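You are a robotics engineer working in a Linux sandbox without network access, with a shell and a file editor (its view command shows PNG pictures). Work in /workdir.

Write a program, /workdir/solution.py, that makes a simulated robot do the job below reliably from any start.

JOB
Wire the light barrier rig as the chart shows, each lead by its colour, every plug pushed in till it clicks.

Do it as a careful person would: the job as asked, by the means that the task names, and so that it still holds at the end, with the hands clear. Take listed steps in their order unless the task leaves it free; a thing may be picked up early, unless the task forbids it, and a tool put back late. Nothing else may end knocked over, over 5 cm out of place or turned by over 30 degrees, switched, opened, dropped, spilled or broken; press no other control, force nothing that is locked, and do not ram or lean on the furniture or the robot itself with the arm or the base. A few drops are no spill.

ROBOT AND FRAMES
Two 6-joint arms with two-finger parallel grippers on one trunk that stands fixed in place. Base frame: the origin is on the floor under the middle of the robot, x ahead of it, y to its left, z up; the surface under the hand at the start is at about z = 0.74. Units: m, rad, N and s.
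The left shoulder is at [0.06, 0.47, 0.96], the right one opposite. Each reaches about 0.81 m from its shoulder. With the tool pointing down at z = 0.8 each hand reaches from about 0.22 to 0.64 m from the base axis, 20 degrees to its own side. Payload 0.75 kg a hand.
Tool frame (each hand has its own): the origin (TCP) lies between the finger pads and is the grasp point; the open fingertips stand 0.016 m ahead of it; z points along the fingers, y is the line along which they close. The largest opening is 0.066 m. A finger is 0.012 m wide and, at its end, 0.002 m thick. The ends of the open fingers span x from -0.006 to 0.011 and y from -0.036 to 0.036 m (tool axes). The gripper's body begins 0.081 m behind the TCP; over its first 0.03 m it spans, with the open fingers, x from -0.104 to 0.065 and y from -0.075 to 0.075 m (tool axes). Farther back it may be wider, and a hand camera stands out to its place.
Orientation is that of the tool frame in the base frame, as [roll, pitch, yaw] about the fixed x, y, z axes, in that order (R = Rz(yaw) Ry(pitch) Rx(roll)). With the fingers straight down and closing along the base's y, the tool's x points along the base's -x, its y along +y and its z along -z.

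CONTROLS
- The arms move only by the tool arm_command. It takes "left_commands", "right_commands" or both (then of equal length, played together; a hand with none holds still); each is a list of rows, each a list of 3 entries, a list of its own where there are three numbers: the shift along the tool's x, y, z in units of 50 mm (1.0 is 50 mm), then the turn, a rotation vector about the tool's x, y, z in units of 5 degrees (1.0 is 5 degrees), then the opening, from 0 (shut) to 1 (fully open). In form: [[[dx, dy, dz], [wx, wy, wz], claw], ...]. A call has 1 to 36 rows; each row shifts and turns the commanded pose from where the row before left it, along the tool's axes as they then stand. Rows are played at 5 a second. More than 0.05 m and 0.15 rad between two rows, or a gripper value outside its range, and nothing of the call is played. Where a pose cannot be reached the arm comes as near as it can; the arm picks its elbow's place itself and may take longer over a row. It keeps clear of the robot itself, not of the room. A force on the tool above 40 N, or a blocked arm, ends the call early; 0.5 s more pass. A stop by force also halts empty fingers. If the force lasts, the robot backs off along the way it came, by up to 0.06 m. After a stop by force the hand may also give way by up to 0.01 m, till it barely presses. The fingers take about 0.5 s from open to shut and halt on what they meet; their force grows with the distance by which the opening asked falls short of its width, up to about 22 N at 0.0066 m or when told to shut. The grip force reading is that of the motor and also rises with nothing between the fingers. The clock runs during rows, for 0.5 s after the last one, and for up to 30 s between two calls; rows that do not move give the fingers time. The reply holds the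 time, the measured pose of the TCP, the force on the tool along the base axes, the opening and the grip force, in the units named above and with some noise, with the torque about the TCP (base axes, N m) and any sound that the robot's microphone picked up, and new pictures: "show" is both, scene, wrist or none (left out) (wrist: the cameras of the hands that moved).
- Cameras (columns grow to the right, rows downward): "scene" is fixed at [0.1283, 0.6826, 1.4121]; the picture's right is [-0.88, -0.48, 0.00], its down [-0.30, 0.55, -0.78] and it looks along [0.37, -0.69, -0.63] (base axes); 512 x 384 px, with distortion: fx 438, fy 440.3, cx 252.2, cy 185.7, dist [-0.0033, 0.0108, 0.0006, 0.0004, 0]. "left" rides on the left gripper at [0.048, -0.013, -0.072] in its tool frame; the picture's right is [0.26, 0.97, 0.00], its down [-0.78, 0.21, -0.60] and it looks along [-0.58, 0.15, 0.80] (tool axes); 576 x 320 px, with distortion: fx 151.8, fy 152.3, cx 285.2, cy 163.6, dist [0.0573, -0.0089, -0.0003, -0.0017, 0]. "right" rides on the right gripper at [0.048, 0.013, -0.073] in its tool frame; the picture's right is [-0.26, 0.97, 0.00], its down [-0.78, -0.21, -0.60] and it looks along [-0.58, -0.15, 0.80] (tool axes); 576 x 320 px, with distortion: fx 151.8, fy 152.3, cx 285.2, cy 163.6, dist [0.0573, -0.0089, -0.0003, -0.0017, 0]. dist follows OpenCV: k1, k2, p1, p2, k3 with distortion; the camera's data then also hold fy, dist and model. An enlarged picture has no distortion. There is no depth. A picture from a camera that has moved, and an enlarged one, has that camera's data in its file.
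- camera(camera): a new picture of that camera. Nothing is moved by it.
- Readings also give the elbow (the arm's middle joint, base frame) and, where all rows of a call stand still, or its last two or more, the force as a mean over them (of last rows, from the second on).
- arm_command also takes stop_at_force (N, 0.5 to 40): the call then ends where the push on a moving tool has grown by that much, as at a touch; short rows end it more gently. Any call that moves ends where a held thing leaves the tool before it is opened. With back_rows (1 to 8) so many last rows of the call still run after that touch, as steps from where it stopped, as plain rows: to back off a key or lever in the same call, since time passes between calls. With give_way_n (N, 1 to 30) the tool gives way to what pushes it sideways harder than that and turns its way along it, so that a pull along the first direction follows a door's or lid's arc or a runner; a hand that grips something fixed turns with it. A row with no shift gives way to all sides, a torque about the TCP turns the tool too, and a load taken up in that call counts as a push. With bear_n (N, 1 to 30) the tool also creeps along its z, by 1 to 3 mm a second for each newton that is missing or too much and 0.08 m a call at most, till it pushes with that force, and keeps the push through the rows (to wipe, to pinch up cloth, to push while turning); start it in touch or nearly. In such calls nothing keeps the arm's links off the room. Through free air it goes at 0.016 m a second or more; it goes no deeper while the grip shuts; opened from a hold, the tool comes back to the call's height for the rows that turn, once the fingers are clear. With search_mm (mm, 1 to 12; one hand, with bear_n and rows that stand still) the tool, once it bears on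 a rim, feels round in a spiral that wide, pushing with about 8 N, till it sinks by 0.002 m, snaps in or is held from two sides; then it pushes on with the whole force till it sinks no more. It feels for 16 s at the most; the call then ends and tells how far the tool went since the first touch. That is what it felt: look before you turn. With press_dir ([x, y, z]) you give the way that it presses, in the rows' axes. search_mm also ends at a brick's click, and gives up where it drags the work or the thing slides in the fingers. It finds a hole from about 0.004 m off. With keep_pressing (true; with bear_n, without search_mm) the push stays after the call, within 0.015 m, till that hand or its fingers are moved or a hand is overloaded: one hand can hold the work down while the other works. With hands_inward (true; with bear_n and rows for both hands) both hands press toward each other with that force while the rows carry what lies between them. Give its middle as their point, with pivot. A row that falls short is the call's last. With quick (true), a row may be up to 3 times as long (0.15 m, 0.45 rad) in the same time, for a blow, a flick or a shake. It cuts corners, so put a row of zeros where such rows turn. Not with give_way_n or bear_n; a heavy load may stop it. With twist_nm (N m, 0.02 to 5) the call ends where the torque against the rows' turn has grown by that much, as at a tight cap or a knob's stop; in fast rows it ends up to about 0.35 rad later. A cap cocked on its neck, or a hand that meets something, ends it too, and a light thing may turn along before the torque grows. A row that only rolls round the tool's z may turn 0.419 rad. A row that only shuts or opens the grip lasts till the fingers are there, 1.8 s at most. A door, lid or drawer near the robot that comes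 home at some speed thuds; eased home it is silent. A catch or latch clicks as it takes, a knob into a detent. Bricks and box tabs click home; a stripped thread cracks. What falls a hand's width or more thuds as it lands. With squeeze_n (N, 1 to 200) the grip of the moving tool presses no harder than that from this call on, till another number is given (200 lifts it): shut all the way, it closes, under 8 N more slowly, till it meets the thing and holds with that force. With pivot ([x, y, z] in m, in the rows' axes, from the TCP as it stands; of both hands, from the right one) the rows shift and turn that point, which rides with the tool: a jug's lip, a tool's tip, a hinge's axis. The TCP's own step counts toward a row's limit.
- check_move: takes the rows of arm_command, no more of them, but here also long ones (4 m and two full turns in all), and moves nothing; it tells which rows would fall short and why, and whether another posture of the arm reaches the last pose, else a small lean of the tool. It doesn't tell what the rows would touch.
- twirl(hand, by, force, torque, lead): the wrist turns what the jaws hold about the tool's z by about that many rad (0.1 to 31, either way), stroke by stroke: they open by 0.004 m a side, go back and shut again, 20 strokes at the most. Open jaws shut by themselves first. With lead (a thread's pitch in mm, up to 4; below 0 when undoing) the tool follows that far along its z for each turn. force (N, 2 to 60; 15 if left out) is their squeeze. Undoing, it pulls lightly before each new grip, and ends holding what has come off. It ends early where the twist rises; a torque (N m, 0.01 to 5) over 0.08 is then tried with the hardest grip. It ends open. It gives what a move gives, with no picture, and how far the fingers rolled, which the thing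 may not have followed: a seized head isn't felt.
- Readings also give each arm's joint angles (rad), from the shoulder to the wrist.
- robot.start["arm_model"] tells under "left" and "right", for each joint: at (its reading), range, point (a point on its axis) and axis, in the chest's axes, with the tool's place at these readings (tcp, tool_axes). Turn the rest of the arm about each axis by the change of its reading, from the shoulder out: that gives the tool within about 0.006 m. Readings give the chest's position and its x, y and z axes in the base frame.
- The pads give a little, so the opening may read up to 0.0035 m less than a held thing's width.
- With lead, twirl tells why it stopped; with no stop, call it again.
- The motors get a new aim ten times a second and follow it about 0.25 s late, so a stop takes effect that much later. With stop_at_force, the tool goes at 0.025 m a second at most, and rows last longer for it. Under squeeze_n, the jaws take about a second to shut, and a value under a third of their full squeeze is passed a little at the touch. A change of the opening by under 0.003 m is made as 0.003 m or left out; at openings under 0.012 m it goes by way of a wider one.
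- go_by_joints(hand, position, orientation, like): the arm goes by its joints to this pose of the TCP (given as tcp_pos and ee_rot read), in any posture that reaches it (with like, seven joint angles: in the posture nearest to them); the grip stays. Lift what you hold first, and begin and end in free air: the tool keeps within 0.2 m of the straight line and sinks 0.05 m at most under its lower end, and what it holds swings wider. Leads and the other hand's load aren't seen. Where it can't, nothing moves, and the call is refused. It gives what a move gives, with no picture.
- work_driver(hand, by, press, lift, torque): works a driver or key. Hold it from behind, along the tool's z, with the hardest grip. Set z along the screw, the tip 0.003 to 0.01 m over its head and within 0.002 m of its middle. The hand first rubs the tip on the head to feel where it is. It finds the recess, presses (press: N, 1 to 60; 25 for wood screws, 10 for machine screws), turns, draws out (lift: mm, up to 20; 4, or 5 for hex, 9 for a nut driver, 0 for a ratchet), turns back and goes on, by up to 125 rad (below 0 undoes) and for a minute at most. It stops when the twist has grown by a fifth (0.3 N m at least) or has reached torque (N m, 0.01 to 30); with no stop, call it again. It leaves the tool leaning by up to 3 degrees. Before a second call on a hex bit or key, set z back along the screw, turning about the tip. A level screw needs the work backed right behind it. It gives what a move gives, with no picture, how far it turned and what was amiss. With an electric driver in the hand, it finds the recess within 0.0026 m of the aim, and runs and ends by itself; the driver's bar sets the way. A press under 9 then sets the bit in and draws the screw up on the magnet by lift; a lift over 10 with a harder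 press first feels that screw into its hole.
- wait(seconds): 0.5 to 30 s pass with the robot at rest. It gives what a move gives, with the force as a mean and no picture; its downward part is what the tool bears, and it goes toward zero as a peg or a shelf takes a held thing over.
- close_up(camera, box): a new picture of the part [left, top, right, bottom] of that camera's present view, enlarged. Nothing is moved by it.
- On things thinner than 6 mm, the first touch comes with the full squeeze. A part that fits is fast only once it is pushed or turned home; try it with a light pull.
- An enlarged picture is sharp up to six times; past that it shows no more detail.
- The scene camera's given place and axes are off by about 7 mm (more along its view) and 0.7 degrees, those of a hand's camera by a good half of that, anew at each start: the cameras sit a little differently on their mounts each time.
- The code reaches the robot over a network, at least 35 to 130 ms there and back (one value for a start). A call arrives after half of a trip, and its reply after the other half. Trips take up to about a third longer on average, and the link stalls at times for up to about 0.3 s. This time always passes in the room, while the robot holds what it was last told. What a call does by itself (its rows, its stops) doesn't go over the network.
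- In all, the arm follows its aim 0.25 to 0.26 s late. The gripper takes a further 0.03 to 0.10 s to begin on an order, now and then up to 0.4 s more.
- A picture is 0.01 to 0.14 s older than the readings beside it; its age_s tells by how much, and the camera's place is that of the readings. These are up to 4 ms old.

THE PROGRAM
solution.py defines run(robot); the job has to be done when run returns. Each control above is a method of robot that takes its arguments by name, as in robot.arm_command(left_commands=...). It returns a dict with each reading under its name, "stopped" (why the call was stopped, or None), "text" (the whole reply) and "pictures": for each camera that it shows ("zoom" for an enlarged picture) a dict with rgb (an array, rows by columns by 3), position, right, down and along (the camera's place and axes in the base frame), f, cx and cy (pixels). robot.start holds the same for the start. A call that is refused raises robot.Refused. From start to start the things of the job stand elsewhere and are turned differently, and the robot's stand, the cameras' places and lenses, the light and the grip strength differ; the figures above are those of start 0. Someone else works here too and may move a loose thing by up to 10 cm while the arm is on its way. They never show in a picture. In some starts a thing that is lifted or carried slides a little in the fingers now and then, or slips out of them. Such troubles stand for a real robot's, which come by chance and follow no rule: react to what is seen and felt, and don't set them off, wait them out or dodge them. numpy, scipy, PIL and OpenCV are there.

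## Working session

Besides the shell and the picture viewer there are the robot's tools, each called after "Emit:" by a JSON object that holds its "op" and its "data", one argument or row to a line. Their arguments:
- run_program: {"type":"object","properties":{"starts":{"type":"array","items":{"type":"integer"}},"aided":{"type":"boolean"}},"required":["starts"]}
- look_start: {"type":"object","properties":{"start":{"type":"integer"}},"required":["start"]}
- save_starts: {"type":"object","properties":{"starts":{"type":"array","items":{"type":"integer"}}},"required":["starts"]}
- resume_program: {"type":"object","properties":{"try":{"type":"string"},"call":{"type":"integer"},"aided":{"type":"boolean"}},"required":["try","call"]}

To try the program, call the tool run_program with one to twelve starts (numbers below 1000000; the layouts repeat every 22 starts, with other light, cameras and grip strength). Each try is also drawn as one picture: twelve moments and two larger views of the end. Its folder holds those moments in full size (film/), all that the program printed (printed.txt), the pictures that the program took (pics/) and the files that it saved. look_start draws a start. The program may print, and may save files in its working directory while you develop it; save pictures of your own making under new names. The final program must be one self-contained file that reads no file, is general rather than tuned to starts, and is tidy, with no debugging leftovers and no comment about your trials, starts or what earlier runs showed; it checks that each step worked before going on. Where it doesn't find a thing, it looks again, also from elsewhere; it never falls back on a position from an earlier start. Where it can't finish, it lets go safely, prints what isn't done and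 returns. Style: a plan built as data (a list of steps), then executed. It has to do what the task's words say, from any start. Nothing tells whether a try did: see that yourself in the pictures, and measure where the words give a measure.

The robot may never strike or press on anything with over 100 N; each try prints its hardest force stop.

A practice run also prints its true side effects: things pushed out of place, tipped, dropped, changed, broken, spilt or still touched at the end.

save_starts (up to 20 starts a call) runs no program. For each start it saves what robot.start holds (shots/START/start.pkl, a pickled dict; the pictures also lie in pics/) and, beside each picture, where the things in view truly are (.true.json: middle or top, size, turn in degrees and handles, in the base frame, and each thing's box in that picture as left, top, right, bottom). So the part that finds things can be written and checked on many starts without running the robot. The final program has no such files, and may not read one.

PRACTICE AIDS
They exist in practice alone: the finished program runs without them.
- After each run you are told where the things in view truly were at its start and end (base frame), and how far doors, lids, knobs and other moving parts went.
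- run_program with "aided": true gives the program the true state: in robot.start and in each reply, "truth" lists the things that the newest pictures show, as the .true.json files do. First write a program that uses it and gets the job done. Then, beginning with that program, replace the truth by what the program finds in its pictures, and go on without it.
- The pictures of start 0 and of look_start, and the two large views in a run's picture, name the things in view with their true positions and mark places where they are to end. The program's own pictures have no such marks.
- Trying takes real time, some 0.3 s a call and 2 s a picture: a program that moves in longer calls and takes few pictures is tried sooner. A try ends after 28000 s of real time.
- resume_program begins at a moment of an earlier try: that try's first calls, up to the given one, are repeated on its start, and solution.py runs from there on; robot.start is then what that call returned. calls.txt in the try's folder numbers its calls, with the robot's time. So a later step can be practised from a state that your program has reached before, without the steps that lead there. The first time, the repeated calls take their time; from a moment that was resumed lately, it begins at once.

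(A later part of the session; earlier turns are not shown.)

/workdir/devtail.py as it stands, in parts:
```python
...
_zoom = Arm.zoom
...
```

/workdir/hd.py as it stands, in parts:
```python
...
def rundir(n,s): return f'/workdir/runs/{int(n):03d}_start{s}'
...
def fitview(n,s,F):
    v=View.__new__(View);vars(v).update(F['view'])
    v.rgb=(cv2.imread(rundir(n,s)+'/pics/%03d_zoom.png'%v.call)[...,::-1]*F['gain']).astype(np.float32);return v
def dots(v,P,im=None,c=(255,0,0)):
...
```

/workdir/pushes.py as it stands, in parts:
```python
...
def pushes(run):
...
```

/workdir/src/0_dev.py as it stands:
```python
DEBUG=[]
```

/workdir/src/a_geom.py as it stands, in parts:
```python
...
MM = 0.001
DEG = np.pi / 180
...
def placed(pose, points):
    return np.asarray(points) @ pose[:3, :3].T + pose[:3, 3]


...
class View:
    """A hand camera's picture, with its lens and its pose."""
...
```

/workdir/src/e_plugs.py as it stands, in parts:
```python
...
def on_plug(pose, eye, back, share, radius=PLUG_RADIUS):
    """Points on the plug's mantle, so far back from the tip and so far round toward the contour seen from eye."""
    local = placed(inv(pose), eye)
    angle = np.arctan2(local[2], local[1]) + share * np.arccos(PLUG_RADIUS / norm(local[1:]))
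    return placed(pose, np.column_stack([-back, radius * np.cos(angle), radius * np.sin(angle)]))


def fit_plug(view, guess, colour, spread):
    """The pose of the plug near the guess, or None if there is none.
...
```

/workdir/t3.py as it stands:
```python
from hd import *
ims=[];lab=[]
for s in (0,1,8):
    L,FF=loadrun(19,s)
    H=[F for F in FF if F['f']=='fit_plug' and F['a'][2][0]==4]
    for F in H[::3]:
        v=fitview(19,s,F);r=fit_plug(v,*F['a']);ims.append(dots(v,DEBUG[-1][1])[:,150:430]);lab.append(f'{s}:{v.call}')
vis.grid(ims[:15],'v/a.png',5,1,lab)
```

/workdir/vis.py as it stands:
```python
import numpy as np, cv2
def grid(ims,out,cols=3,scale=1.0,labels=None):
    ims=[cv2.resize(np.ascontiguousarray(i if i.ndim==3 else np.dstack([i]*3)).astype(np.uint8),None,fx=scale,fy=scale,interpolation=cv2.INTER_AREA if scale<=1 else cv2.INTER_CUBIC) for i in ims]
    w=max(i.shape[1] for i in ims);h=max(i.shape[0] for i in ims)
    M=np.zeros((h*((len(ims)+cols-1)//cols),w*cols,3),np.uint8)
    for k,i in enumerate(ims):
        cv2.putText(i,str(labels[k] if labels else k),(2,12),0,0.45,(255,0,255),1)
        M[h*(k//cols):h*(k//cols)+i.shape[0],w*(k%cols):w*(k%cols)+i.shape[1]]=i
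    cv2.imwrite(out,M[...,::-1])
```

```bash
cd /workdir && ls runs/019_start0/pics | wc -l; ls runs/019_start0/pics/*.png | sed 's/.*\///; s/_zoom.png//' | tr '\n' ' '; ls -la runs/019_start0 | grep -v map; cat > t4.py <<'E'
from pushes import *
for p in pushes(sys.argv[1]):
    if f"{p['s']}:{p['call']}" in sys.argv[3:]:
        print(p['s'],p['call'],p['sock'])
        for c in p['cur'][slice(*map(int,sys.argv[2].split(':')))]: print(re.sub(' +',' ',' %s %g %s %s %s'%c))
E
python t4.py 19 3:11 1:203 1:537 0:464 0:780
```

```text
500
000_left.png 000_right.png 000_scene.png 004 006 008 009 010 013 015 016 017 018 019 020 021 023 024 025 026 029 030 033 034 035 036 038 039 040 043 045 047 048 049 052 054 055 056 057 058 059 060 062 063 064 067 068 069 070 073 074 075 076 078 079 080 083 084 086 087 090 091 093 096 1001 1002 1004 1006 103 104 130 131 134 135 137 140 147 148 178 179 182 183 185 187 194 195 225 226 228 229 232 234 240 241 271 272 274 275 277 279 286 287 319 320 322 323 326 328 341 342 344 345 348 350 357 358 395 396 398 399 401 403 410 411 431 432 435 436 438 440 446 447 470 471 473 474 476 478 491 492 494 495 499 501 507 508 536 537 539 540 542 544 551 552 583 584 586 587 589 591 597 598 626 627 629 630 632 634 640 641 673 674 676 677 679 681 687 688 717 718 720 721 723 725 731 732 760 761 763 764 766 768 774 775 797 798 800 801 803 805 818 819 821 822 825 827 833 834 863 864 866 867 869 871 877 878 909 910 912 913 915 917 923 924 945 946 948 949 952 957 958 960 961 963 968 969 971 972 974 979 980 983 984 986 991 992 994 995 998 999 total 7728
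drwxr-xr-x  4 agent agent    4096 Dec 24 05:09 .
drwxr-xr-x 42 agent agent    4096 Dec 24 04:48 ..
-rw-r--r--  1 agent agent   22099 Jan  1  1970 calls.txt
drwxr-xr-x  2 agent agent    4096 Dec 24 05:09 film
-rw-r--r--  1 agent agent 1310473 Jan  1  1970 film.png
-rw-r--r--  1 agent agent 5653002 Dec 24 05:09 log.pkl
-rw-r--r--  1 agent agent   36955 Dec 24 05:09 out.txt
drwxr-xr-x  2 agent agent   20480 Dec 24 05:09 pics
-rw-r--r--  1 agent agent       0 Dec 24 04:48 printed.txt
-rw-r--r--  1 agent agent   56859 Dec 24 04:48 solution.py
0 464 1o l0
 at -5 [-4.7 -0.5 -0.1] [ 0.1 -0.2 0.2] [-10.9 7.3 2.5]
 at -3 [-2.9 0.1 -0.1] [ 0. -0.2 0.2] [-11.4 7.7 2.8]
 at -1 [-2.4 -0.3 -0. ] [-0.3 0.3 -0.2] [-13.8 8.8 4.8]
 at 1 [-2.1 -0.7 -0.7] [0.4 0.6 0.2] [-19.9 10.7 7.8]
 at 2.5 [-1.7 -1.3 -2.3] [0.5 0.6 0.1] [-22.1 10.3 8.3]
 F 2 [ 1.3 -1.5 -2.1] [ 0.1 0. -0.1] [-12.6 3.9 5. ]
 F 4 [ 2.5 -1.5 -3. ] [ 0.2 0.5 -0.2] [-28. 11.7 5.7]
 F 6 [ 2.8 -1.2 -3.4] [ 0.2 0.3 -0.1] [-29.8 12. 7.7]
0 780 6b r0
 at -5 [-5.1 0.5 0.2] [ 0.2 0.1 -0. ] [-11.3 -8.6 1.9]
 at -3 [-3.5 -0.3 -1. ] [-0.3 -0.1 0.1] [-11.6 -7.8 2.7]
 at -1 [-1.8 0.7 -0.2] [-0.2 0.2 -0.1] [-14.8 -9.1 5.4]
 at 1 [-1.6 0.9 -0.5] [ 0. 0.5 -0.3] [-14.3 -7.1 8.7]
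 at 2.5 [-1.4 1.5 -2.5] [-0.1 0.5 0. ] [-18.6 -10.6 8.5]
 F 2 [-0.9 1.8 -2.7] [-0.3 0.5 0.1] [-24.8 -13.4 5.9]
 F 4 [-0.7 1.8 -2.7] [-0.3 0.5 0.1] [-22.1 -9.5 8. ]
 F 6 [ 3. 0.9 -2.1] [-0. -0.3 0.5] [-19.1 -7.6 5. ]
1 203 3y l0
 at -5 [-4.5 -0.8 1.5] [-0. -0.2 -0.1] [-12.6 15.8 2.9]
 at -3 [-3.3 -0. -0.2] [-0.1 0. 0.3] [-11.3 13. 3.3]
 at -1 [-3. -0. -0.4] [0.1 0.2 0.1] [-12.6 15.6 3. ]
 at 1 [-3.1 -2.6 -1.2] [ 0.1 0.4 -0.4] [-13.6 16.3 3.2]
 at 2.5 [-3. -3.8 -2. ] [ 0.2 0.5 -0.5] [-17.6 19.2 5.2]
 F 2 [-3. -4. -2.] [ 0.2 0.4 -0.5] [-16.1 12.6 2.7]
 F 4 [-2.9 -3.9 -2. ] [ 0.1 0.4 -0.2] [-11.7 4.1 4.7]
 F 6 [-2.9 -3.8 -2.1] [ 0.5 0.5 -0.4] [-25.2 18.6 4. ]
1 537 2o l0
 at -5 [-4. -0.4 0.4] [ 0. -0.1 0. ] [-10.9 12.1 4.1]
 at -3 [-3.5 -0.1 0.4] [ 0. -0.1 0. ] [-11.9 12.2 2.1]
 at -1 [-2.9 -0.9 -0.6] [-0. 0.1 0. ] [-13. 12.5 2.6]
 at 1 [-3. -2.2 -2. ] [ 0. 0.4 -0.1] [-14.6 12.6 4.3]
 at 2.5 [-2.9 -3.4 -1.8] [ 0.2 0.8 -0.4] [-16.4 12.4 3. ]
 F 2 [-2.8 -3.4 -1.9] [ 0.2 0.7 -0.2] [-10.7 4.1 5.2]
 F 4 [-2.8 -3.3 -1.9] [ 0.2 0.7 -0.2] [-21.3 13. 4.2]
 F 6 [-2.8 -3.4 -2. ] [ 0.1 0.9 -0.2] [-20. 10.4 4.5]
```

```bash
cd /workdir && cat >> hd.py <<'E'
import functools
loadrun=functools.lru_cache(4)(loadrun)
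@functools.lru_cache(64)
def zoomfiles(n,s):
    F=sorted(glob.glob(rundir(n,s)+'/pics/*_zoom.png'),key=lambda f:int(f.split('/')[-1].split('_')[0]))
    return dict(zip([i for i,l in enumerate(loadrun(n,s)[0]) if l[0]=='close_up'],F))
def fitview(n,s,F):
    v=View.__new__(View);vars(v).update(F['view'])
    v.rgb=(cv2.imread(zoomfiles(n,s)[v.call])[...,::-1]*F['gain']).astype(np.float32);return v
E
cat > pics.py <<'E'
from hd import *
import os
if os.path.exists('v/a.png'):os.remove('v/a.png')
ims=[];lab=[];cols=int(sys.argv[1]);scale=float(sys.argv[2])
for a in sys.argv[3:]:
    run,rng=a.split(':');n,s=run.split('_');F=zoomfiles(n,s)
    for r in rng.split(','):
        if r[0]=='m':
            ims.append(cv2.imread(rundir(n,s)+'/map%03d.jpg'%int(r[1:]))[...,::-1]);lab.append(f'{s}:{r}');continue
        lo,hi=(r.split('-')*2)[:2]
        for k in range(int(lo),int(hi)+1):
            if k in F: ims.append(cv2.imread(F[k])[...,::-1]);lab.append(f'{s}:{k}')
vis.grid(ims,'v/a.png',cols,scale,lab);print(len(ims),ims[0].shape)
E
python t3.py
```

```text
(no output)
```

View /workdir/v/a.png

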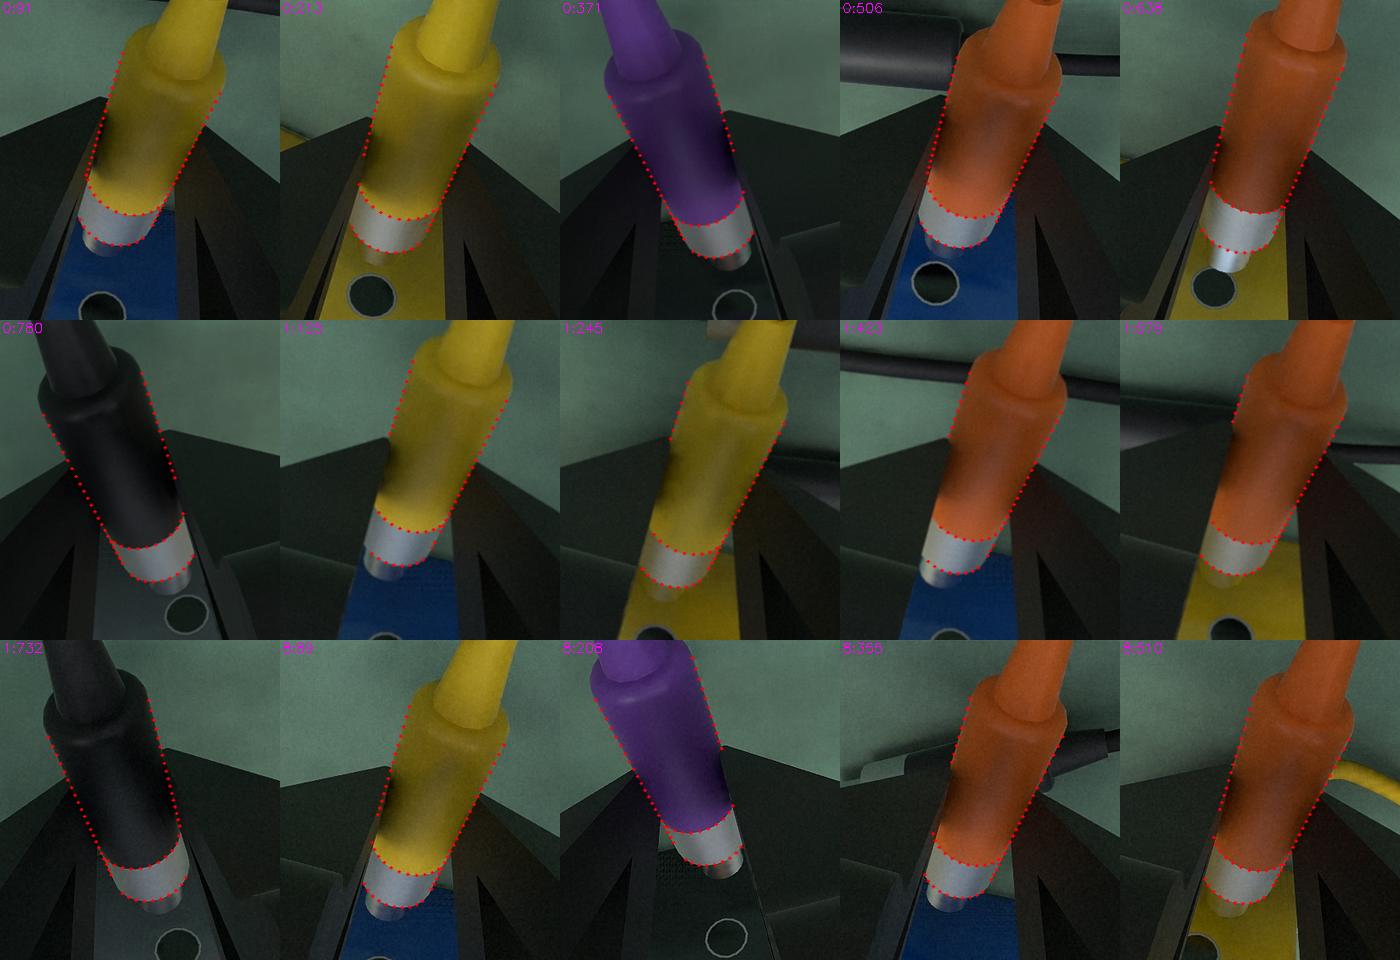

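```bash
cd /workdir && cat > t3.py <<'E'
from hd import *
import hd
np.set_printoptions(precision=2)
D=[]
for s in (0,1,8):
    L,FF=loadrun(19,s)
    for F in FF:
        if F['f']=='fit_plug' and F['r'] is not None and F['a'][2][0]==4: D.append((s,F,fitview(19,s,F),L[F['view']['call']][2]['truth']))
for R,nf in ((7.3,11),(7.5,11),(7.5,10.5),(7.5,10)):
    hd.PLUG_RADIUS=R*MM;hd.NUT_FRONT=nf*MM;on_plug.__defaults__=(R*MM,);O={}
    for s,F,v,T in D:
        r=fit_plug(v,*F['a'])
        if r is None:continue
        c=placed(r,[-.0325,0,0]);t=min(((np.array(t['centre'])-c)@r[:3,:3]*1e3 for t in T if 'plug' in t['name']),key=norm)
        O.setdefault((s,F['side']),[]).append(np.r_[DEBUG[-1][2]/[MM,MM,MM,DEG,DEG],DEBUG[-1][3],t])
    print(R,nf)
    for k,o in O.items(): print('  ',k,len(o),np.median(o,0),np.std(o,0)[-3:])
E
python t3.py; grep CAL runs/019_*/out.txt | sed 's/  */ /g'
```

```text
7.3 11
   (0, 'left') 12 [ 0.26 -0.39 -0.31  0.11 -0.09  0.94  1.45  1.86 -1.69] [0.51 0.27 0.43]
   (0, 'right') 6 [-0.03  0.33  1.53 -0.42  0.09  0.88  3.16  0.98 -1.49] [0.96 0.18 0.36]
   (1, 'left') 9 [ 0.64 -0.43 -0.36  0.14  0.06  1.    4.76 -1.51 -2.61] [0.41 0.24 0.44]
   (1, 'right') 4 [ 0.1   0.02  0.58  0.27 -0.35  0.83  1.91 -2.16 -1.79] [0.5  0.15 0.62]
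   (8, 'left') 9 [ 0.4  -0.34 -0.14  0.25 -0.1   0.96 -1.66  7.37 -2.86] [0.82 0.21 0.88]
   (8, 'right') 5 [-0.93  0.28 -0.55  0.12 -0.1   0.86  1.34  7.73 -0.75] [0.83 0.21 0.37]
7.5 11
   (0, 'left') 12 [ 2.3  -0.1  -1.94 -0.58 -0.25  0.96 -0.55  1.57  0.  ] [0.48 0.28 0.51]
   (0, 'right') 6 [ 1.72 -0.02 -0.05 -1.19  0.34  0.91  1.51  1.31  0.03] [1.   0.17 0.34]
   (1, 'left') 9 [ 2.45 -0.02 -2.06 -0.63 -0.2   1.    2.99 -1.89 -0.98] [0.38 0.24 0.5 ]
   (1, 'right') 4 [ 2.01 -0.27 -1.11 -0.46 -0.19  0.81 -0.07 -1.91 -0.2 ] [0.53 0.14 0.67]
   (8, 'left') 9 [ 2.14  0.01 -1.87 -0.55 -0.38  0.98 -3.2   7.02 -1.14] [0.84 0.21 0.86]
   (8, 'right') 5 [ 0.7  -0.11 -2.07 -0.57  0.1   0.88 -0.27  8.06  0.72] [0.79 0.21 0.33]
7.5 10.5
   (0, 'left') 12 [ 2.74 -0.08 -2.07  0.56  0.02  0.97 -0.97  1.53  0.18] [0.5  0.29 0.5 ]
   (0, 'right') 6 [ 2.2  -0.05 -0.12  0.09 -0.05  0.93  0.99  1.39  0.29] [1.01 0.18 0.37]
   (1, 'left') 9 [ 2.89  0.   -2.11  0.73  0.21  1.    2.61 -2.   -0.7 ] [0.36 0.24 0.51]
   (1, 'right') 4 [ 2.59 -0.31 -1.28  0.78 -0.49  0.84 -0.56 -1.85  0.  ] [0.53 0.13 0.71]
   (8, 'left') 9 [ 2.54  0.05 -1.9   0.79  0.02  0.98 -3.4   6.96 -1.  ] [0.85 0.21 0.88]
   (8, 'right') 5 [ 1.19 -0.14 -2.16  0.64 -0.25  0.87 -0.77  8.15  0.86] [0.85 0.2  0.33]
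7.5 10
   (0, 'left') 12 [ 3.18 -0.06 -2.16  1.64  0.34  0.97 -1.43  1.49  0.23] [0.46 0.28 0.51]
   (0, 'right') 6 [ 2.63 -0.09 -0.25  1.28 -0.44  0.91  0.5   1.45  0.44] [0.95 0.18 0.35]
   (1, 'left') 9 [ 3.29  0.04 -2.2   1.96  0.64  1.    2.24 -2.08 -0.45] [0.35 0.25 0.53]
   (1, 'right') 4 [ 3.09 -0.33 -1.41  1.94 -0.73  0.85 -1.   -1.81  0.16] [0.53 0.12 0.74]
   (8, 'left') 9 [ 3.06  0.12 -2.2   2.06  0.38  1.   -3.89  6.93 -0.8 ] [0.8  0.2  0.95]
   (8, 'right') 5 [ 1.69 -0.19 -2.3   1.72 -0.64  0.89 -1.33  8.23  1.14] [0.81 0.22 0.36]
runs/019_start0/out.txt:CAL right [ 0. -1. -1.1 43.4 26.2 26.4] [-5.1 2.3 2.2 -2.9 -3.4 0.7] [556.4 17.8] 0.6 [36 t=27]
runs/019_start0/out.txt:CAL left [ 15.3 3.1 -5.2 -29.9 -1. 42.2] [ 7.2 1.4 -2.9 -2. 5.6 -1. ] [565.9 8.4] -0.3 [72 t=56]
runs/019_start1/out.txt:CAL right [ 0. 1.8 -3. -15.5 -0.4 18.1] [ 0.8 -2.2 -1.9 -5.9 1.8 -0.7] [520.2 7.1] -0.2 [36 t=27]
runs/019_start1/out.txt:CAL left [-17.3 -7.8 9.3 33.6 19.3 -20.6] [-3.8 -3.4 -4.7 -4.9 -3.8 0.1] [513.9 13.2] 0.6 [70 t=55]
runs/019_start8/out.txt:CAL right [ -0. 3. 3.6 -84.6 10.9 -56.2] [-5.6 2.5 7.6 -1.8 2.7 -1.1] [575.5 95. ] -1.0 [35 t=28]
runs/019_start8/out.txt:CAL left [ -1. -5.3 4.4 46.3 -26.8 2.8] [-7.7 -0.8 0.2 -5.2 5.6 -0. ] [567.5 102.2] -0.3 [70 t=57]
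```

```bash
cd /workdir && cat > brief.py <<'E'
import sys,re,glob
def brief(f,only=None):
    o='';on=only is None
    for l in open(f):
        w=l.split()
        if not w: continue
        if w[0]=='SOCKET':
            on=only is None or w[1] in only
            if on:o+='\n%s%s %s:'%(w[1],w[2][0],w[3][0])
            continue
        if not on and w[0]!='END': continue
        if w[0]=='survey': o+=' m%s'%w[-2][1:]+''.join('(%d,%d,%d)'%tuple(map(float,x.split(','))) for x in re.findall(r'\[(-?[\d.]+, -?[\d.]+, -?\d+)\]',l))
        elif w[0]=='grip': v=[float(x) for x in re.findall(r'\[(.*?)\]',l)[0].split()];g=' %s%d'%(w[1][0].upper(),v[0])+('/%d/%d/%d'%tuple(v[1:]) if v[1:]!=[20,0,0] else '')+(' c'+w[-1] if float(w[-1])>.04 else '')
        elif w[0]=='down': o+=g
        elif w[0]=='lay': v=re.findall(r'-?[\d.]+',l);o+=' lay(%d,%d,%d)'%tuple(map(float,v[:3]))+(' mat'+v[3] if float(v[3])<.97 else '')
        elif w[0]=='SETBACK': o+=' !'+' '.join(w[1:-2])[-40:]+w[-2]+']'
        elif w[0]=='!!': o+=' <'+('40N' if 'limit' in l else ' '.join(x for x in w[2:] if x!='None')[:70])+'>'
        elif w[0][0].isupper() and w[0] not in('CAL','CHART') or 'Error' in l: o+=' '+l.strip()
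    return o
if __name__=='__main__':
  for a in sys.argv[2:] or ['*']:
    s,*only=a.split(':')
    for f in sorted(glob.glob(f'runs/{int(sys.argv[1]):03d}_start{s}/out.txt')): print('==',f.split('/')[1],brief(f,only[0] if only else None))
E
python brief.py 19 '*:1265' | sed 's/!the plug did not click/!noclick/g'
```

```text
== 019_start0 
1o l: m433(411,-27,60)(434,-36,75) R34 lay(430,30,0) m453(401,62,38)(470,-45,52) L34 F  2 [ 1.3 -1.5 -2.1] [ 0.1  0.  -0.1] [-12.6   3.9   5. ] F  4 [ 2.5 -1.5 -3. ] [ 0.2  0.5 -0.2] [-28.   11.7   5.7] F  6 [ 2.8 -1.2 -3.4] [ 0.2  0.3 -0.1] [-29.8  12.    7.7] F  8 [ 3.1 -1.2 -4.4] [ 0.4  0.7 -0.2] [-29.    9.7   7.2] F 10 [ 3.3 -1.1 -4.6] [ 0.3  0.7 -0.1] [-30.9   9.7   7.3] <40N> F 12 [ 3.9 -1.  -5.4] [ 0.4  1.  -0. ] [-5.8  4.6  1.3] lay(430,0,0) !noclick[487] m496(408,-3,0)(454,-31,0) L31 F  2 [ 0.9 -1.5 -2.3] [ 0.5  0.8 -0.4] [-17.9   8.7   3.8] F  4 [ 1.9 -1.4 -2.9] [ 0.4  0.7 -0. ] [-20.8   9.3   5.5] F  6 [ 2.7 -1.2 -3. ] [ 0.5  0.7 -0. ] [-24.8  11.1   4.7] F  8 [ 2.9 -1.2 -3.1] [ 0.4  1.  -0. ] [-29.8  12.3   5.6] F 10 [ 3.1 -1.1 -3.5] [0.5 1.1 0. ] [-31.   10.4   6.9] F 12 [ 3.2 -1.2 -3.3] [0.4 1.1 0.2] [-29.9   9.6   5. ] F 14 [ 3.4 -1.1 -3.5] [0.5 1.  0.4] [-36.6  11.7   5.2] F 16 [ 3.6 -1.2 -3.7] [0.5 1.  0.3] [-30.3   6.7   4.7] <40N> F 18 [ 3.5 -0.9 -3.7] [0.7 1.3 0.2] [-5.9  4.7  1.4] lay(415,45,0) !noclick[532] m541(394,47,0)(444,-26,-15) L25 F  2 [-2.5 -4.2 -3.5] [-0.2  0.7  0. ] [-17.6   4.6   7.5] F  4 [-2.3 -4.1 -4. ] [-0.2  0.7 -0.1] [-28.2  10.6   7.9] F  6 [-2.2 -4.2 -4. ] [-0.2  0.7  0. ] [-31.1  13.3   6.7] F  8 [-2.2 -4.3 -4.1] [-0.1  0.7 -0. ] [-31.9  11.2   7.7] F 10 [-2.1 -4.4 -4.2] [-0.   0.7 -0.1] [-35.4  11.9   5.9] F 12 [-1.2 -4.4 -3.7] [-0.2  0.6  0.2] [-26.9   5.3   6.4] lay(505,45,0) !noclick[574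] m583(480,40,-15)(445,-27,-30) L31 F  2 [-1.1 -1.5 -2.8] [ 0.4  0.3 -0.1] [-24.2  11.1   7.5] F  4 [-1.  -1.6 -3.1] [0.4 0.3 0.2] [-25.4  11.    7.2] F  6 [ 2.3 -1.2 -2.4] [0.2 0.1 0.2] [-16.    4.2   5.4] F  8 [ 3.2 -0.9 -2.3] [0.1 0.1 0.1] [-27.7  10.2   4.5] F 10 [ 3.5 -0.9 -2.6] [-0.   0.2  0.3] [-27.8   8.9   5.1] F 12 [ 3.7 -0.8 -3. ] [0.3 0.5 0.2] [-33.7  10.8   5. ] F 14 [ 3.8 -1.1 -3.2] [0.3 0.5 0. ] [-34.1  10.1   5.7] F 16 [ 4.3 -0.8 -3.5] [0.1 0.4 0.4] [-26.8   4.5   5.8] <40N> F 18 [ 4.3 -0.5 -3.5] [0.4 0.5 0.2] [-7.   4.6  0.2] lay(340,-15,0) !noclick[619] FAILED 1
2o l: m628(364,-4,15)(310,-15,0) L25 c0.16 F  2 [ 1.7 -0.6 -0.2] [0.1 0.1 0.2] [-17.7  12.7   3.3] F  4 [ 2.8 -0.9 -0.3] [-0.2 -0.   0.2] [-11.9   7.    3.4] F  6 [ 3.  -0.8 -0.2] [-0.2  0.1  0.2] [-21.3  12.2   2.7] F  8 [ 4.  -0.8 -0.1] [-0.3 -0.  -0. ] [-27.4  16.1   2.1] F 10 [ 4.7 -0.9 -0.4] [-0.2 -0.  -0. ] [-32.5  18.8   2.5] F 12 [ 5.3 -0.9 -0.2] [-0.3 -0.   0.2] [-6.4 -5.9  3.4] <40N> F 14 [ 5.5 -0.8 -0.1] [-0.3  0.1 -0. ] [ 4.5 -3.5  0.8] lay(325,30,0) !noclick[662] m671(300,37,0)(378,-36,-8) L31 F  2 [ 3.3 -0.8 -0. ] [-0.2 -0.   0.4] [-5.4  1.3  4. ] F  4 [ 4.2 -0.7 -0.3] [-0.2 -0.2  0.3] [-9.5  2.3  4.4] F  6 [ 4.3 -0.8 -0.5] [-0.2 -0.   0.4] [-27.9  18.1   6. ] F  8 [ 4.6 -1.  -0.7] [-0.1  0.1  0.4] [-32.6  19.1   4. ] F 10 [ 4.7 -0.7 -0.2] [0.1 0.1 0.3] [-23.7  10.8   6.3] <40N> F 12 [ 4.8 -0.6 -0.2] [0.1 0.1 0.2] [ 3.9 -3.4  0.8] lay(460,45,0) !noclick[704] m713(401,-70,-38)(434,42,-8) L34 F  2 [ 1.2 -1.   0. ] [ 0.   0.  -0.4] [-0.3 -2.9  2.5] F  4 [ 1.6 -0.9  0.2] [ 0.1 -0.  -0.5] [-21.6  15.3   3.4] F  6 [ 3.6 -0.8  0. ] [ 0.1  0.  -0.3] [-2.6 -3.6  3. ] F  8 [ 4.2 -1.  -0.1] [ 0.3  0.  -0.5] [-24.   14.8   2.7] F 10 [ 4.8 -1.2  0. ] [ 0.2  0.3 -0.4] [-27.5  15.    2. ] F 12 [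 5.1 -1.2  0. ] [ 0.1  0.3 -0.5] [-26.7  12.5   4. ] F 14 [ 5.6 -1.1 -0.2] [ 0.   0.3 -0.5] [-24.4   8.8   2.8] <snap> F 16 [ 9.  -0.7  0.5] [ 0.  0. -1.] [-25.8   9.1   0.4]
6b r: m749(522,178,-75)(478,168,-75) L31 lay(385,-45,0) m769(546,131,0)(361,-49,-30) R31 F  2 [-0.9  1.8 -2.7] [-0.3  0.5  0.1] [-24.8 -13.4   5.9] F  4 [-0.7  1.8 -2.7] [-0.3  0.5  0.1] [-22.1  -9.5   8. ] F  6 [ 3.   0.9 -2.1] [-0.  -0.3  0.5] [-19.1  -7.6   5. ] F  8 [ 3.3  0.9 -2.7] [-0.3  0.1  0.3] [-31.3 -13.2   7.5] F 10 [ 3.8  1.1 -3.3] [-0.3  0.4  0.3] [-24.7  -7.    5.6] F 12 [ 4.   1.1 -3.4] [-0.2  0.5  0.5] [-34.6 -13.5   7.4] <40N> F 14 [ 5.1  1.3 -3.6] [-0.1  0.5  0. ] [7.6 5.1 2.5] lay(415,-30,-25) !noclick[804] m813(385,-17,-30)(243,184,90) R31 F  2 [ 1.5  0.8 -1.2] [-0.5 -0.1  0.2] [-6.5 -2.6  4.3] F  4 [ 3.6  1.1 -1.7] [-0.3 -0.   0.4] [-22.  -10.4   5.6] F  6 [ 4.2  0.7 -2.2] [-0.5  0.2  0.3] [-28.  -12.5   8.2] F  8 [ 4.5  0.7 -2.7] [-0.3  0.5  0.3] [-31.1 -12.4   9.8] F 10 [ 4.8  0.6 -3. ] [-0.3  0.5  0.1] [-30.6 -12.1   7.3] F 12 [ 5.1  0.5 -3.4] [-0.3  0.6  0. ] [-28.9  -9.8   8.3] F 14 [ 5.2  0.4 -3.5] [-0.3  0.6  0.1] [-33.4 -11.    8. ] F 16 [ 6.5  0.4 -3.9] [-0.4  0.5  0.1] [-36.3 -13.2   7.5] <40N> F 18 [ 7.4  0.7 -4. ] [-0.5  0.4 -0.2] [8.1 6.6 2.1] lay(385,-75,25) !noclick[849] m858(374,-112,-45)(216,-82,98) R34 F  2 [1.7 0.7 0.2] [-0.3 -0.1 -0. ] [-17.4  -9.7   5.9] F  4 [3.  0.6 0.3] [-0.1 -0.3  0.1] [-11.3  -3.9   5.2] F  6 [4.1 0.6 0.2] [-0.  -0.2 -0. ] [-20.3  -8.9   5.3] F  8 [4.3 0.6 0.2] [-0.2 -0.2  0. ] [-18.2  -6.9   6.2] F 10 [4.7 0.6 0.1] [-0.3 -0.3  0.1] [-23.8  -8.2   5.6] F 12 [5.5 0.5 0.2] [-0.  -0.2 -0.2] [-25.6  -9.9   5.4] F 14 [5.7 0.5 0.2] [-0.  -0.1 -0.1] [-29.5  -9.7   5. ] <snap> F 16 [9.1 0.3 0.5] [-0.1 -0.4  0.5] [-24.8  -5.3   2.2]
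5b r: m894(226,-36,172) !the plug is no longer where it was seen[896] m905(226,-37,180) !the plug is no longer where it was seen[907] m916(228,-38,-173) !the plug is no longer where it was seen[918] m927(216,-82,98) !the plug is no longer where it was seen[929] m938 m945(526,116,15) L31/20/-17/0 lay(400,-45,0) FAILED 5 END [960 t=1036] real 1271 cpu 47
== 019_start1 
1o l: m392(443,-127,68)(418,-116,75) R22 lay(415,30,0) m412(424,-124,82)(379,21,68) L31/20/-8/0 F  2 [ 1.2 -1.4 -1.5] [ 0.   0.4 -0.5] [-14.7   7.2   2.9] F  4 [ 1.7 -1.4 -1.4] [ 0.   0.4 -0.3] [-14.    7.3   2.4] F  6 [ 2.2 -1.2 -1.2] [ 0.1  0.5 -0.5] [-18.    6.6   2.3] F  8 [ 3.1 -1.  -1.3] [-0.2  0.5 -0.4] [-17.6   4.5   4.6] F 10 [ 4.  -1.2 -0.9] [-0.1  0.5 -0.1] [-16.2   1.9   4.6] F 12 [ 4.  -1.1 -0.9] [-0.1  0.7 -0.2] [-26.3   8.8   3.3] F 14 [ 4.1 -1.  -0.9] [-0.1  0.7 -0.2] [-25.    6.8   5.4] F 16 [ 4.6 -0.9 -1. ] [-0.3  0.6 -0. ] [-24.7   4.3   5.3] F 18 [ 4.7 -0.9 -1.1] [-0.2  0.6 -0. ] [-33.4   9.4   4.6] F 19 [ 4.9 -0.8 -1.1] [-0.2  0.7  0. ] [-34.4   9.    3.8] F 20 [ 5.1 -0.6 -1.1] [-0.   0.7  0.1] [-32.7   8.8   6.2] F 21 [ 5.2 -0.7 -1.2] [-0.2  0.7  0. ] [-34.6   9.6   4.8] F 22 [ 5.5 -0.6 -1.5] [-0.   0.8 -0. ] [-38.6   9.9   4.2] F 23 [ 5.7 -0.7 -1.8] [-0.   0.8 -0. ] [-35.1   7.2   5.4] F 24 [ 5.9 -0.5 -1.8] [0.  0.8 0.2] [-38.3   9.4   3.5] <snap> F 25 [14.  -0.2  1.7] [-0.4 -0.   0.1] [-23.   -1.9   2. ]
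2o l: m457 m464(469,-121,68) R34/20/-8/0 lay(310,45,0) m484(293,41,60) L34 F  2 [-2.6 -4.1 -2.2] [ 0.2  0.7 -0.2] [-21.   14.8   4.2] F  4 [-2.5 -4.1 -2.2] [ 0.1  0.7 -0. ] [-16.2   7.5   5. ] F  6 [-2.5 -4.1 -2.2] [-0.   0.8  0. ] [-24.1  15.4   4.3] F  8 [-2.4 -3.9 -2.2] [0.2 0.8 0.1] [-26.5  14.6   4.8] F 10 [-2.4 -4.  -2.2] [0.2 0.9 0.2] [-26.8  12.9   5.6] F 12 [-2.3 -3.9 -2.3] [0.2 0.9 0.1] [-25.6   8.1   4.8] lay(415,45,0) !noclick[518] m527(395,47,30) L25 F  2 [-2.8 -3.4 -1.9] [ 0.2  0.7 -0.2] [-10.7   4.1   5.2] F  4 [-2.8 -3.3 -1.9] [ 0.2  0.7 -0.2] [-21.3  13.    4.2] F  6 [-2.8 -3.4 -2. ] [ 0.1  0.9 -0.2] [-20.   10.4   4.5] F  8 [-2.7 -3.4 -1.9] [ 0.5  0.9 -0.1] [-24.2  11.9   3.6] F 10 [-2.6 -3.5 -2. ] [ 0.5  0.9 -0.2] [-20.7   4.7   5.1] F 12 [-2.6 -3.4 -2. ] [ 0.5  0.9 -0.2] [-26.2   9.6   5.1] lay(310,105,0) !noclick[560] m569(312,86,82) L34 F  2 [-2.5 -3.4 -2.5] [ 0.   0.5 -0.3] [-19.1  14.7   4. ] F  4 [-2.4 -3.4 -2.5] [ 0.1  0.5 -0.3] [-15.2   5.5   2.3] F  6 [-2.4 -3.5 -2.5] [ 0.1  0.5 -0.3] [-21.9  13.4   4. ] F  8 [-2.4 -3.4 -2.6] [-0.   0.8 -0.2] [-25.9  15.2   3.2] F 10 [-2.3 -3.3 -2.5] [-0.   0.8 -0.2] [-28.1  16.2   5. ] F 12 [-2.2 -3.3 -2.5] [-0.   0.9 -0.2] [-31.4  15.7   5.5] lay(355,150,0) !noclick[602] m611(338,100,75) L31 F  2 [ 0.3 -0.9 -1.4] [-0.1  0.4 -0.1] [-15.4  12.6   4.3] F  4 [ 0.9 -0.7 -1.5] [-0.2  0.5 -0.3] [-17.4  12.6   5.4] F  6 [ 2.  -0.5 -1.7] [-0.2  0.6 -0.4] [-22.3  14.4   6. ] F  8 [ 2.2 -0.4 -1.8] [-0.2  0.6 -0.1] [-25.6  17.4   7.1] F 10 [ 2.4 -0.4 -2.1] [-0.2  0.7 -0. ] [-24.5  12.6   8.2] F 12 [ 2.6 -0.3 -2.5] [0.  0.9 0.2] [-24.9   9.9   6.9] F 14 [ 2.8 -0.3 -2.6] [0.  0.9 0.2] [-29.2  13.    7.3] F 16 [ 2.9 -0.2 -2.7] [-0.1  0.9  0.2] [-27.    8.8   7.5] <40N> F 18 [ 2.9 -1.1 -3. ] [-0.1  1.   0.3] [ 4.5 -5.9  0.1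] lay(310,45,0) !noclick[647] FAILED 2
6b r: m656(434,46,-75)(480,56,-75) L31 lay(415,-75,-25) mat0.92 m676(406,-81,-52)(503,28,-90) R31 F  2 [ 2.   0.8 -2. ] [-0.   0.2  0.2] [-13.1  -7.3   5.1] F  4 [ 3.4  0.4 -2. ] [0.1 0.3 0.3] [-21.6 -12.5   5. ] F  6 [ 3.5  0.5 -2.2] [0.2 0.5 0.3] [-25.4 -13.5   7.4] F  8 [ 3.8  0.4 -2.3] [0.1 0.7 0.1] [-27.8 -13.9   5.4] F 10 [ 3.9  0.3 -2.3] [0.1 0.7 0.1] [-26.3 -11.1   6.1] F 12 [ 4.3  0.3 -2.2] [-0.1  0.8  0.1] [-29.  -11.    6.7] F 14 [ 4.8  0.7 -2.4] [ 0.1  0.7 -0.3] [-27.1  -6.9   6.8] F 16 [ 5.   0.7 -2.5] [ 0.1  0.7 -0.2] [-30.3  -9.    7.1] <40N> F 18 [ 5.1  0.5 -2.8] [ 0.1  0.7 -0.2] [0.1 0.1 2.5] lay(415,-135,0) !noclick[713] m722(409,-191,-60)(182,-183,-128) R31 F  2 [1.5 0.2 0.2] [-0.1  0.2  0.1] [-16.3  -8.7   6.2] F  4 [3.6 0.1 0.1] [0.  0.1 0.2] [-17.   -7.9   3.1] F  6 [4.6 0.1 0.1] [-0.1  0.1  0. ] [-18.6  -7.4   5.3] F  8 [ 5.  -0.   0.2] [-0.2  0.2 -0.2] [-23.1 -10.4   5.7] F 10 [5.2 0.1 0.1] [-0.2  0.3 -0.2] [-20.8  -7.9   6.3] F 12 [6.2 0.2 0.1] [-0.3  0.3 -0.2] [-28.8 -10.7   6. ] <snap> F 14 [9.6 0.3 0.5] [-0.1 -0.2  0.3] [-20.3  -5.6   2.3]
5b r: m757(184,-191,-128) !no hand can get at the plug[757] m766(502,28,-75) !no hand can get at the plug[766] m775(173,-48,90) !no hand can get at the plug[775] m784(173,-48,90) !no hand can get at the plug[784] m793(184,-187,-128) !no hand can get at the plug[793] FAILED 5 END [797 t=841] real 1015 cpu 44
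== 019_start8 
1o l: m317(430,-70,82) m324(473,-68,90)(428,-66,82) R34 lay(475,0,0) m344(451,3,23)(488,-50,45) L31/20/-8/0 F  2 [-2.4 -1.3 -4.1] [ 0.   0.7 -0.1] [-22.2   6.2   4.8] F  4 [-2.4 -1.5 -4.2] [ 0.1  0.9 -0.2] [-22.6   4.3   4.4] F  6 [-2.3 -1.5 -4.3] [ 0.1  0.9 -0.2] [-27.1   5.3   3.4] F  8 [-2.2 -1.4 -4.3] [ 0.1  0.8 -0.1] [-27.    5.    5.5] F 10 [-1.2 -1.7 -4.1] [ 0.1  0.6 -0.3] [-24.6   3.4   4.9] F 12 [ 1.9 -1.7 -1.9] [ 0.1  0.3 -0.2] [-32.5   5.8   4.1] lay(430,105,0) !noclick[378] m387(420,148,45) m394(562,-46,7)(420,148,45) L25 <stopped in row 1 (left hand): the arm was blocked; the commanded pose > !the left hand met something[412] <pop> m421(536,248,45) m428(536,248,45)(562,-46,7) L25/20/-8/0 c0.14 F  2 [-0.7 -0.5 -2.1] [-0.1  0.6  0.1] [-17.1   3.7   5.7] F  4 [ 2.2 -1.3 -1.2] [-0.2  0.3 -0.4] [-12.2   2.4   1.1] F  6 [ 3.8 -1.3 -1. ] [-0.4  0.2 -0.3] [-24.1   4.8   2.2] F  8 [ 3.9 -1.3 -1.1] [-0.2  0.5 -0.1] [-24.1   3.9   5.4] F 10 [ 4.1 -1.3 -1.2] [-0.2  0.5 -0.2] [-24.9   3.5   6.7] F 12 [ 4.3 -1.5 -1. ] [-0.3  0.6 -0.4] [-27.3   3.9   4.8] F 14 [ 5.4 -1.7 -1.5] [-0.3  0.3 -0.2] [-33.5   6.    5.1] F 16 [ 6.8 -1.2 -0.4] [-0.2  0.2 -0.1] [-32.1   4.9   4. ] <snap> F 18 [13.1 -1.2  2.6] [-0.4 -0.8 -0.3] [-28.4   3.2   1.1]
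2o l: m466 m473(562,-48,7) R40/20/8/0 lay(340,105,0) m493 m500(316,138,7) L31 F  2 [ 1.9 -1.6 -2.6] [0.1 0.1 0.1] [-8.4  2.2  6.4] F  4 [ 2.  -1.7 -2.7] [0.1 0.1 0.1] [-21.4  10.6   5. ] F  6 [ 2.5 -1.6 -2.4] [ 0.3 -0.1 -0.1] [-18.7   6.5   5.4] F  8 [ 2.7 -1.7 -2.5] [ 0.2 -0.  -0.2] [-16.9   3.4   4.2] F 10 [ 2.7 -1.8 -2.6] [ 0.1  0.  -0.2] [-17.1   2.4   5.2] F 12 [ 2.8 -1.8 -2.6] [ 0.1 -0.  -0.3] [-24.    6.1   4.5] F 14 [ 2.9 -2.  -2.7] [ 0.1 -0.  -0.3] [-22.4   2.6   5. ] F 16 [ 3.1 -1.9 -2.8] [ 0.1  0.  -0.4] [-31.1   8.9   3. ] F 18 [ 3.4 -1.9 -2.8] [ 0.   0.  -0.4] [-36.5  11.5   2.2] F 19 [ 3.9 -1.9 -2.7] [ 0.  -0.  -0.4] [-27.5   3.3   2.8] F 20 [ 4.4 -1.8 -2.5] [-0.1 -0.1 -0.3] [-27.2   3.7   2.7] F 21 [ 4.7 -1.9 -2.4] [ 0.  -0.1 -0.6] [-36.4  10.1   1.2] <40N> F 22 [ 4.9 -0.9 -2.4] [ 0.1 -0.1 -0.5] [-7.   6.3  0.6] lay(460,45,0) !noclick[540] m549(380,45,52) L25 c0.23 F  2 [ 1.6 -0.8  0.2] [-0.1  0.1 -0.2] [-15.8   9.    2.9] F  4 [ 2.3 -1.1  0.1] [ 0.   0.3 -0.1] [-12.2   5.4   3.3] F  6 [ 2.6 -1.2  0.2] [ 0.1  0.2 -0.1] [-16.8   6.4   3.3] F  8 [ 4.  -1.   0.5] [ 0.2  0.1 -0.3] [-20.8   7.9   1. ] F 10 [ 5.  -1.2  0.3] [ 0.1  0.1 -0.1] [-21.8   7.2   2.7] F 12 [ 5.9 -1.3  0.3] [ 0.2  0.1 -0.3] [-27.2   9.7   4.9] F 14 [ 6.3 -1.4  0.2] [ 0.   0.3 -0.1] [-29.8  10.    2.8] <snap> F 16 [ 8.6 -1.2  0.8] [-0.1 -0.2 -0.2] [-21.    3.    1.1]
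6b r: m585(520,289,-52)(484,267,-52) L49/20/8/0 lay(430,-15,0) <stopped in row 1 (left hand): the held thing left the tool; the comman> !the left hand met something[595] m604(418,-30,-45)(222,86,-98) R31 F  2 [ 2.5  0.4 -0.4] [-0.2  0.2  0.2] [-22.2 -16.4   4.9] F  4 [ 4.5  0.1 -0.3] [-0.1  0.4 -0.1] [-25.4 -16.9   6.4] F  6 [ 5.6  0.  -0.4] [ 0.2  0.4 -0.2] [-13.5  -5.2   5.7] F  8 [ 5.8 -0.  -1. ] [-0.1  0.6 -0.2] [-31.8 -18.3   5.9] F 10 [ 6.  -0.1 -0.9] [-0.1  0.6 -0.2] [-29.5 -15.6   6.3] F 12 [ 6.1 -0.1 -1.4] [ 0.   0.7 -0.2] [-27.2 -10.8   6.2] <40N> F 14 [ 6.   0.3 -1.4] [-0.1  0.8 -0.4] [-1.2 -1.2  1. ] lay(430,-150,0) !noclick[639] m648(258,-501,180)(403,-151,-22) R31 F  2 [ 0.3  0.4 -2.7] [-0.1  0.8 -0.4] [-24.9 -19.1   5.3] F  4 [ 1.9  0.1 -2.7] [-0.1  0.6 -0.1] [-21.6 -16.1   3.5] F  6 [ 2.9 -0.  -2.7] [ 0.   0.5 -0.1] [-18.   -8.5   3.5] F  8 [ 3.2 -0.  -2.7] [ 0.   0.6 -0.1] [-28.4 -16.5   2.8] F 10 [ 3.3 -0.2 -2.7] [ 0.   0.7 -0.2] [-25.5 -11.6   2.6] F 12 [ 3.5 -0.3 -2.6] [-0.1  0.9 -0.3] [-25.1 -10.9   4.5] F 14 [ 3.6 -0.6 -2.7] [-0.1  0.9 -0.5] [-31.9 -15.7   5.6] <40N> F 16 [ 3.6 -0.  -2.7] [-0.   0.9 -0.5] [-2.  -2.2  1.6] lay(460,-45,0) !noclick[683] m692(430,-49,0)(258,-501,180) R31 F  2 [ 2.   0.6 -0.2] [-0.   0.2  0.1] [-12.5  -8.5   4.6] F  4 [ 2.8  0.6 -0.4] [0.2 0.2 0.1] [-14.8  -9.1   4.2] F  6 [ 4.4 -0.  -0.4] [0.2 0.1 0.1] [-25.2 -17.    3.3] F  8 [ 5.   0.  -0.6] [0.1 0.2 0. ] [-22.7 -12.    3.3] F 10 [ 6.1  0.4 -0.4] [ 0.3  0.4 -0. ] [-29.7 -17.    4.1] F 12 [ 6.6  0.4 -0.3] [0.4 0.4 0. ] [-33.6 -16.8   3. ] F 14 [ 6.3 -0.1 -0.4] [ 0.4  0.4 -0.1] [-25.2  -7.7   3.9] <snap> F 16 [10.4 -0.6  0.7] [ 0.6 -0.   0. ] [-26.5  -8.9   1.4]
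5b l: m728(258,-501,180) !the plug is no longer where it was seen[731] m741(258,-501,180) !the plug is no longer where it was seen[744] m754(258,-501,180) !the plug is no longer where it was seen[757] m767(258,-501,180) !the plug is no longer where it was seen[770] m780(260,-501,180) !the plug is no longer where it was seen[783] FAILED 5 END [787 t=890] real 1020 cpu 45
```

```bash
cd /workdir && sed -i "s/not in('CAL','CHART')/not in('CAL','CHART','F')/" brief.py && python pics.py 6 1 19_0:m769,m813,m894,m945 19_1:m722,m766 19_8:m387,m421,m493,m604,m648,m728
```

```text
12 (550, 260, 3)
```

View /workdir/v/a.png

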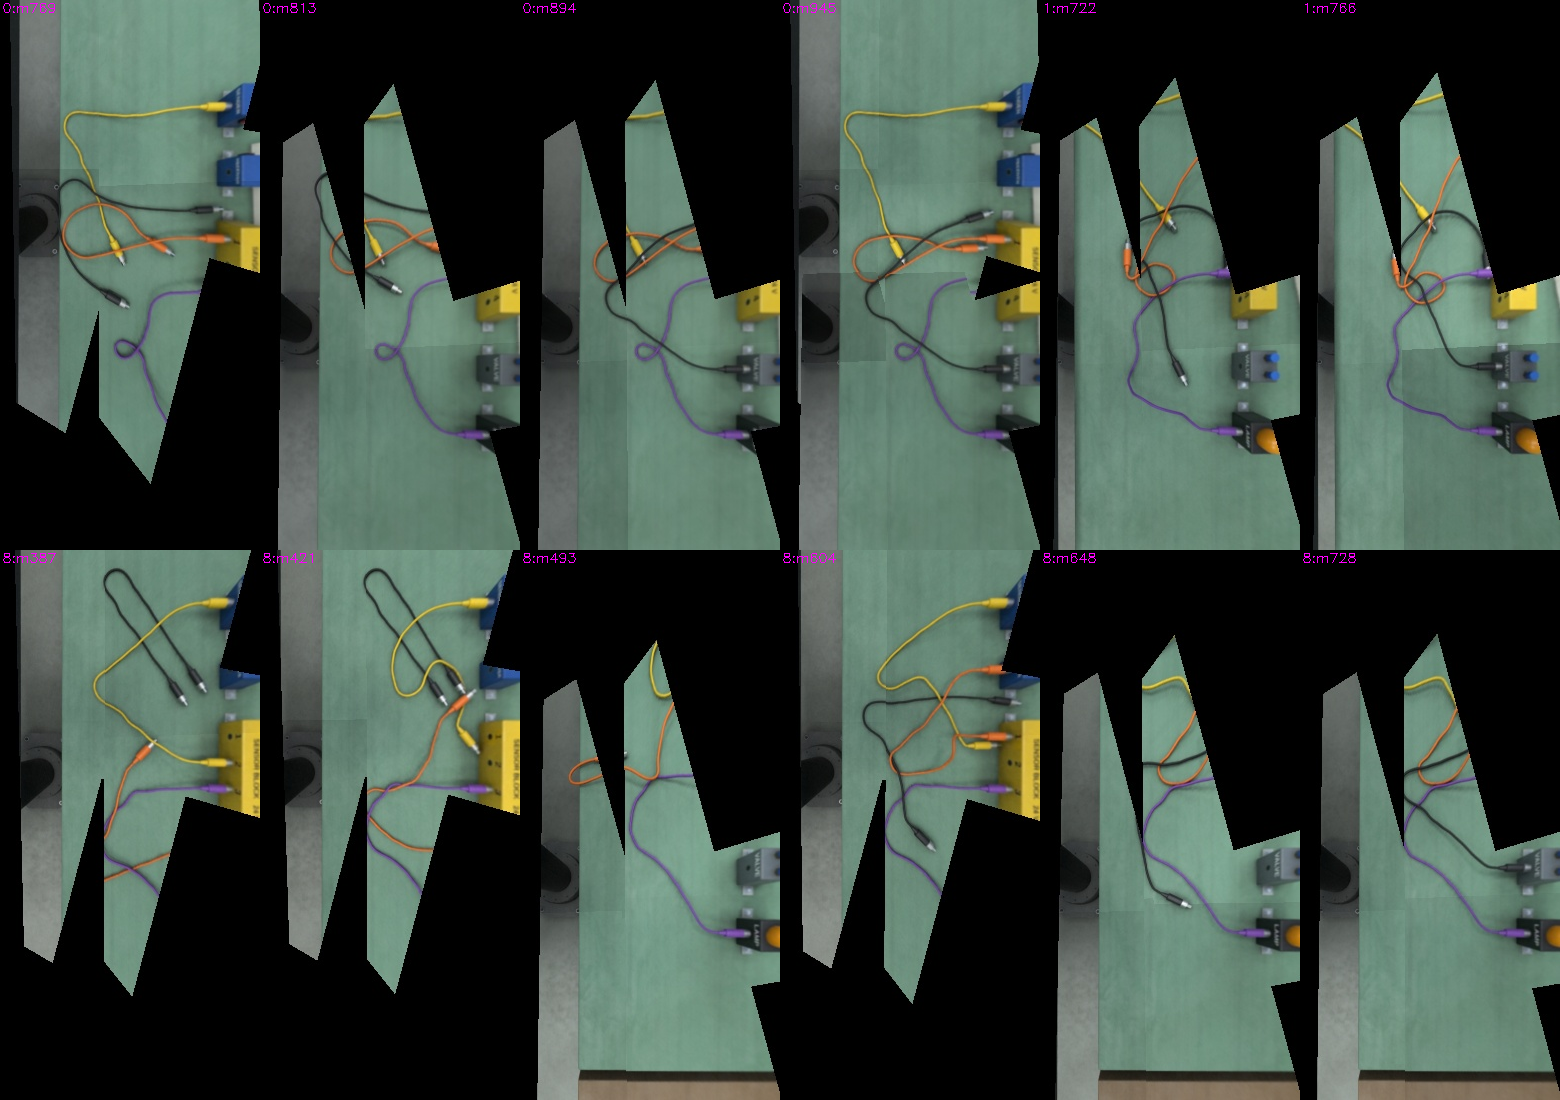

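```bash
cd /workdir && python pics.py 4 0.6 19_8:396-405 19_8:724-728 19_8:587,589,731 19_1:766; grep -h "survey.*black" runs/019_*/out.txt | sed 's/  */ /g' | cut -d']' -f1 | cut -d'[' -f2 | tr '\n' '|'
```

```text
11 (320, 576, 3)
 86.6 75.6 -67.9| 84.1 75.3 -60.1| 80.9 76. -74.5| 81.7 75.4 -72.1| 75.2 -71.8| 76.5 -72.5| 75.2 -70.1| 76. -70.8|-74.7| 75.7 -73.4|117.4 92.2 -62.5| 95.6 94.6 -60. |120.2 76.7 -72.6| 76.8 -72.8| 86.7 -74.7| 77.7 -71. | 76.2 -69.5| 76.5 -70. | 85.3 83.1 -74.9| 81.9 80.6 -78.6| 87.9 81.1 -81. | 89.5 79.9 -79.7| 80.3 -79.4| 79.6 -78.9| 79.6 -79.2| 80.1 -78.9| 79.5 -79.2|
```

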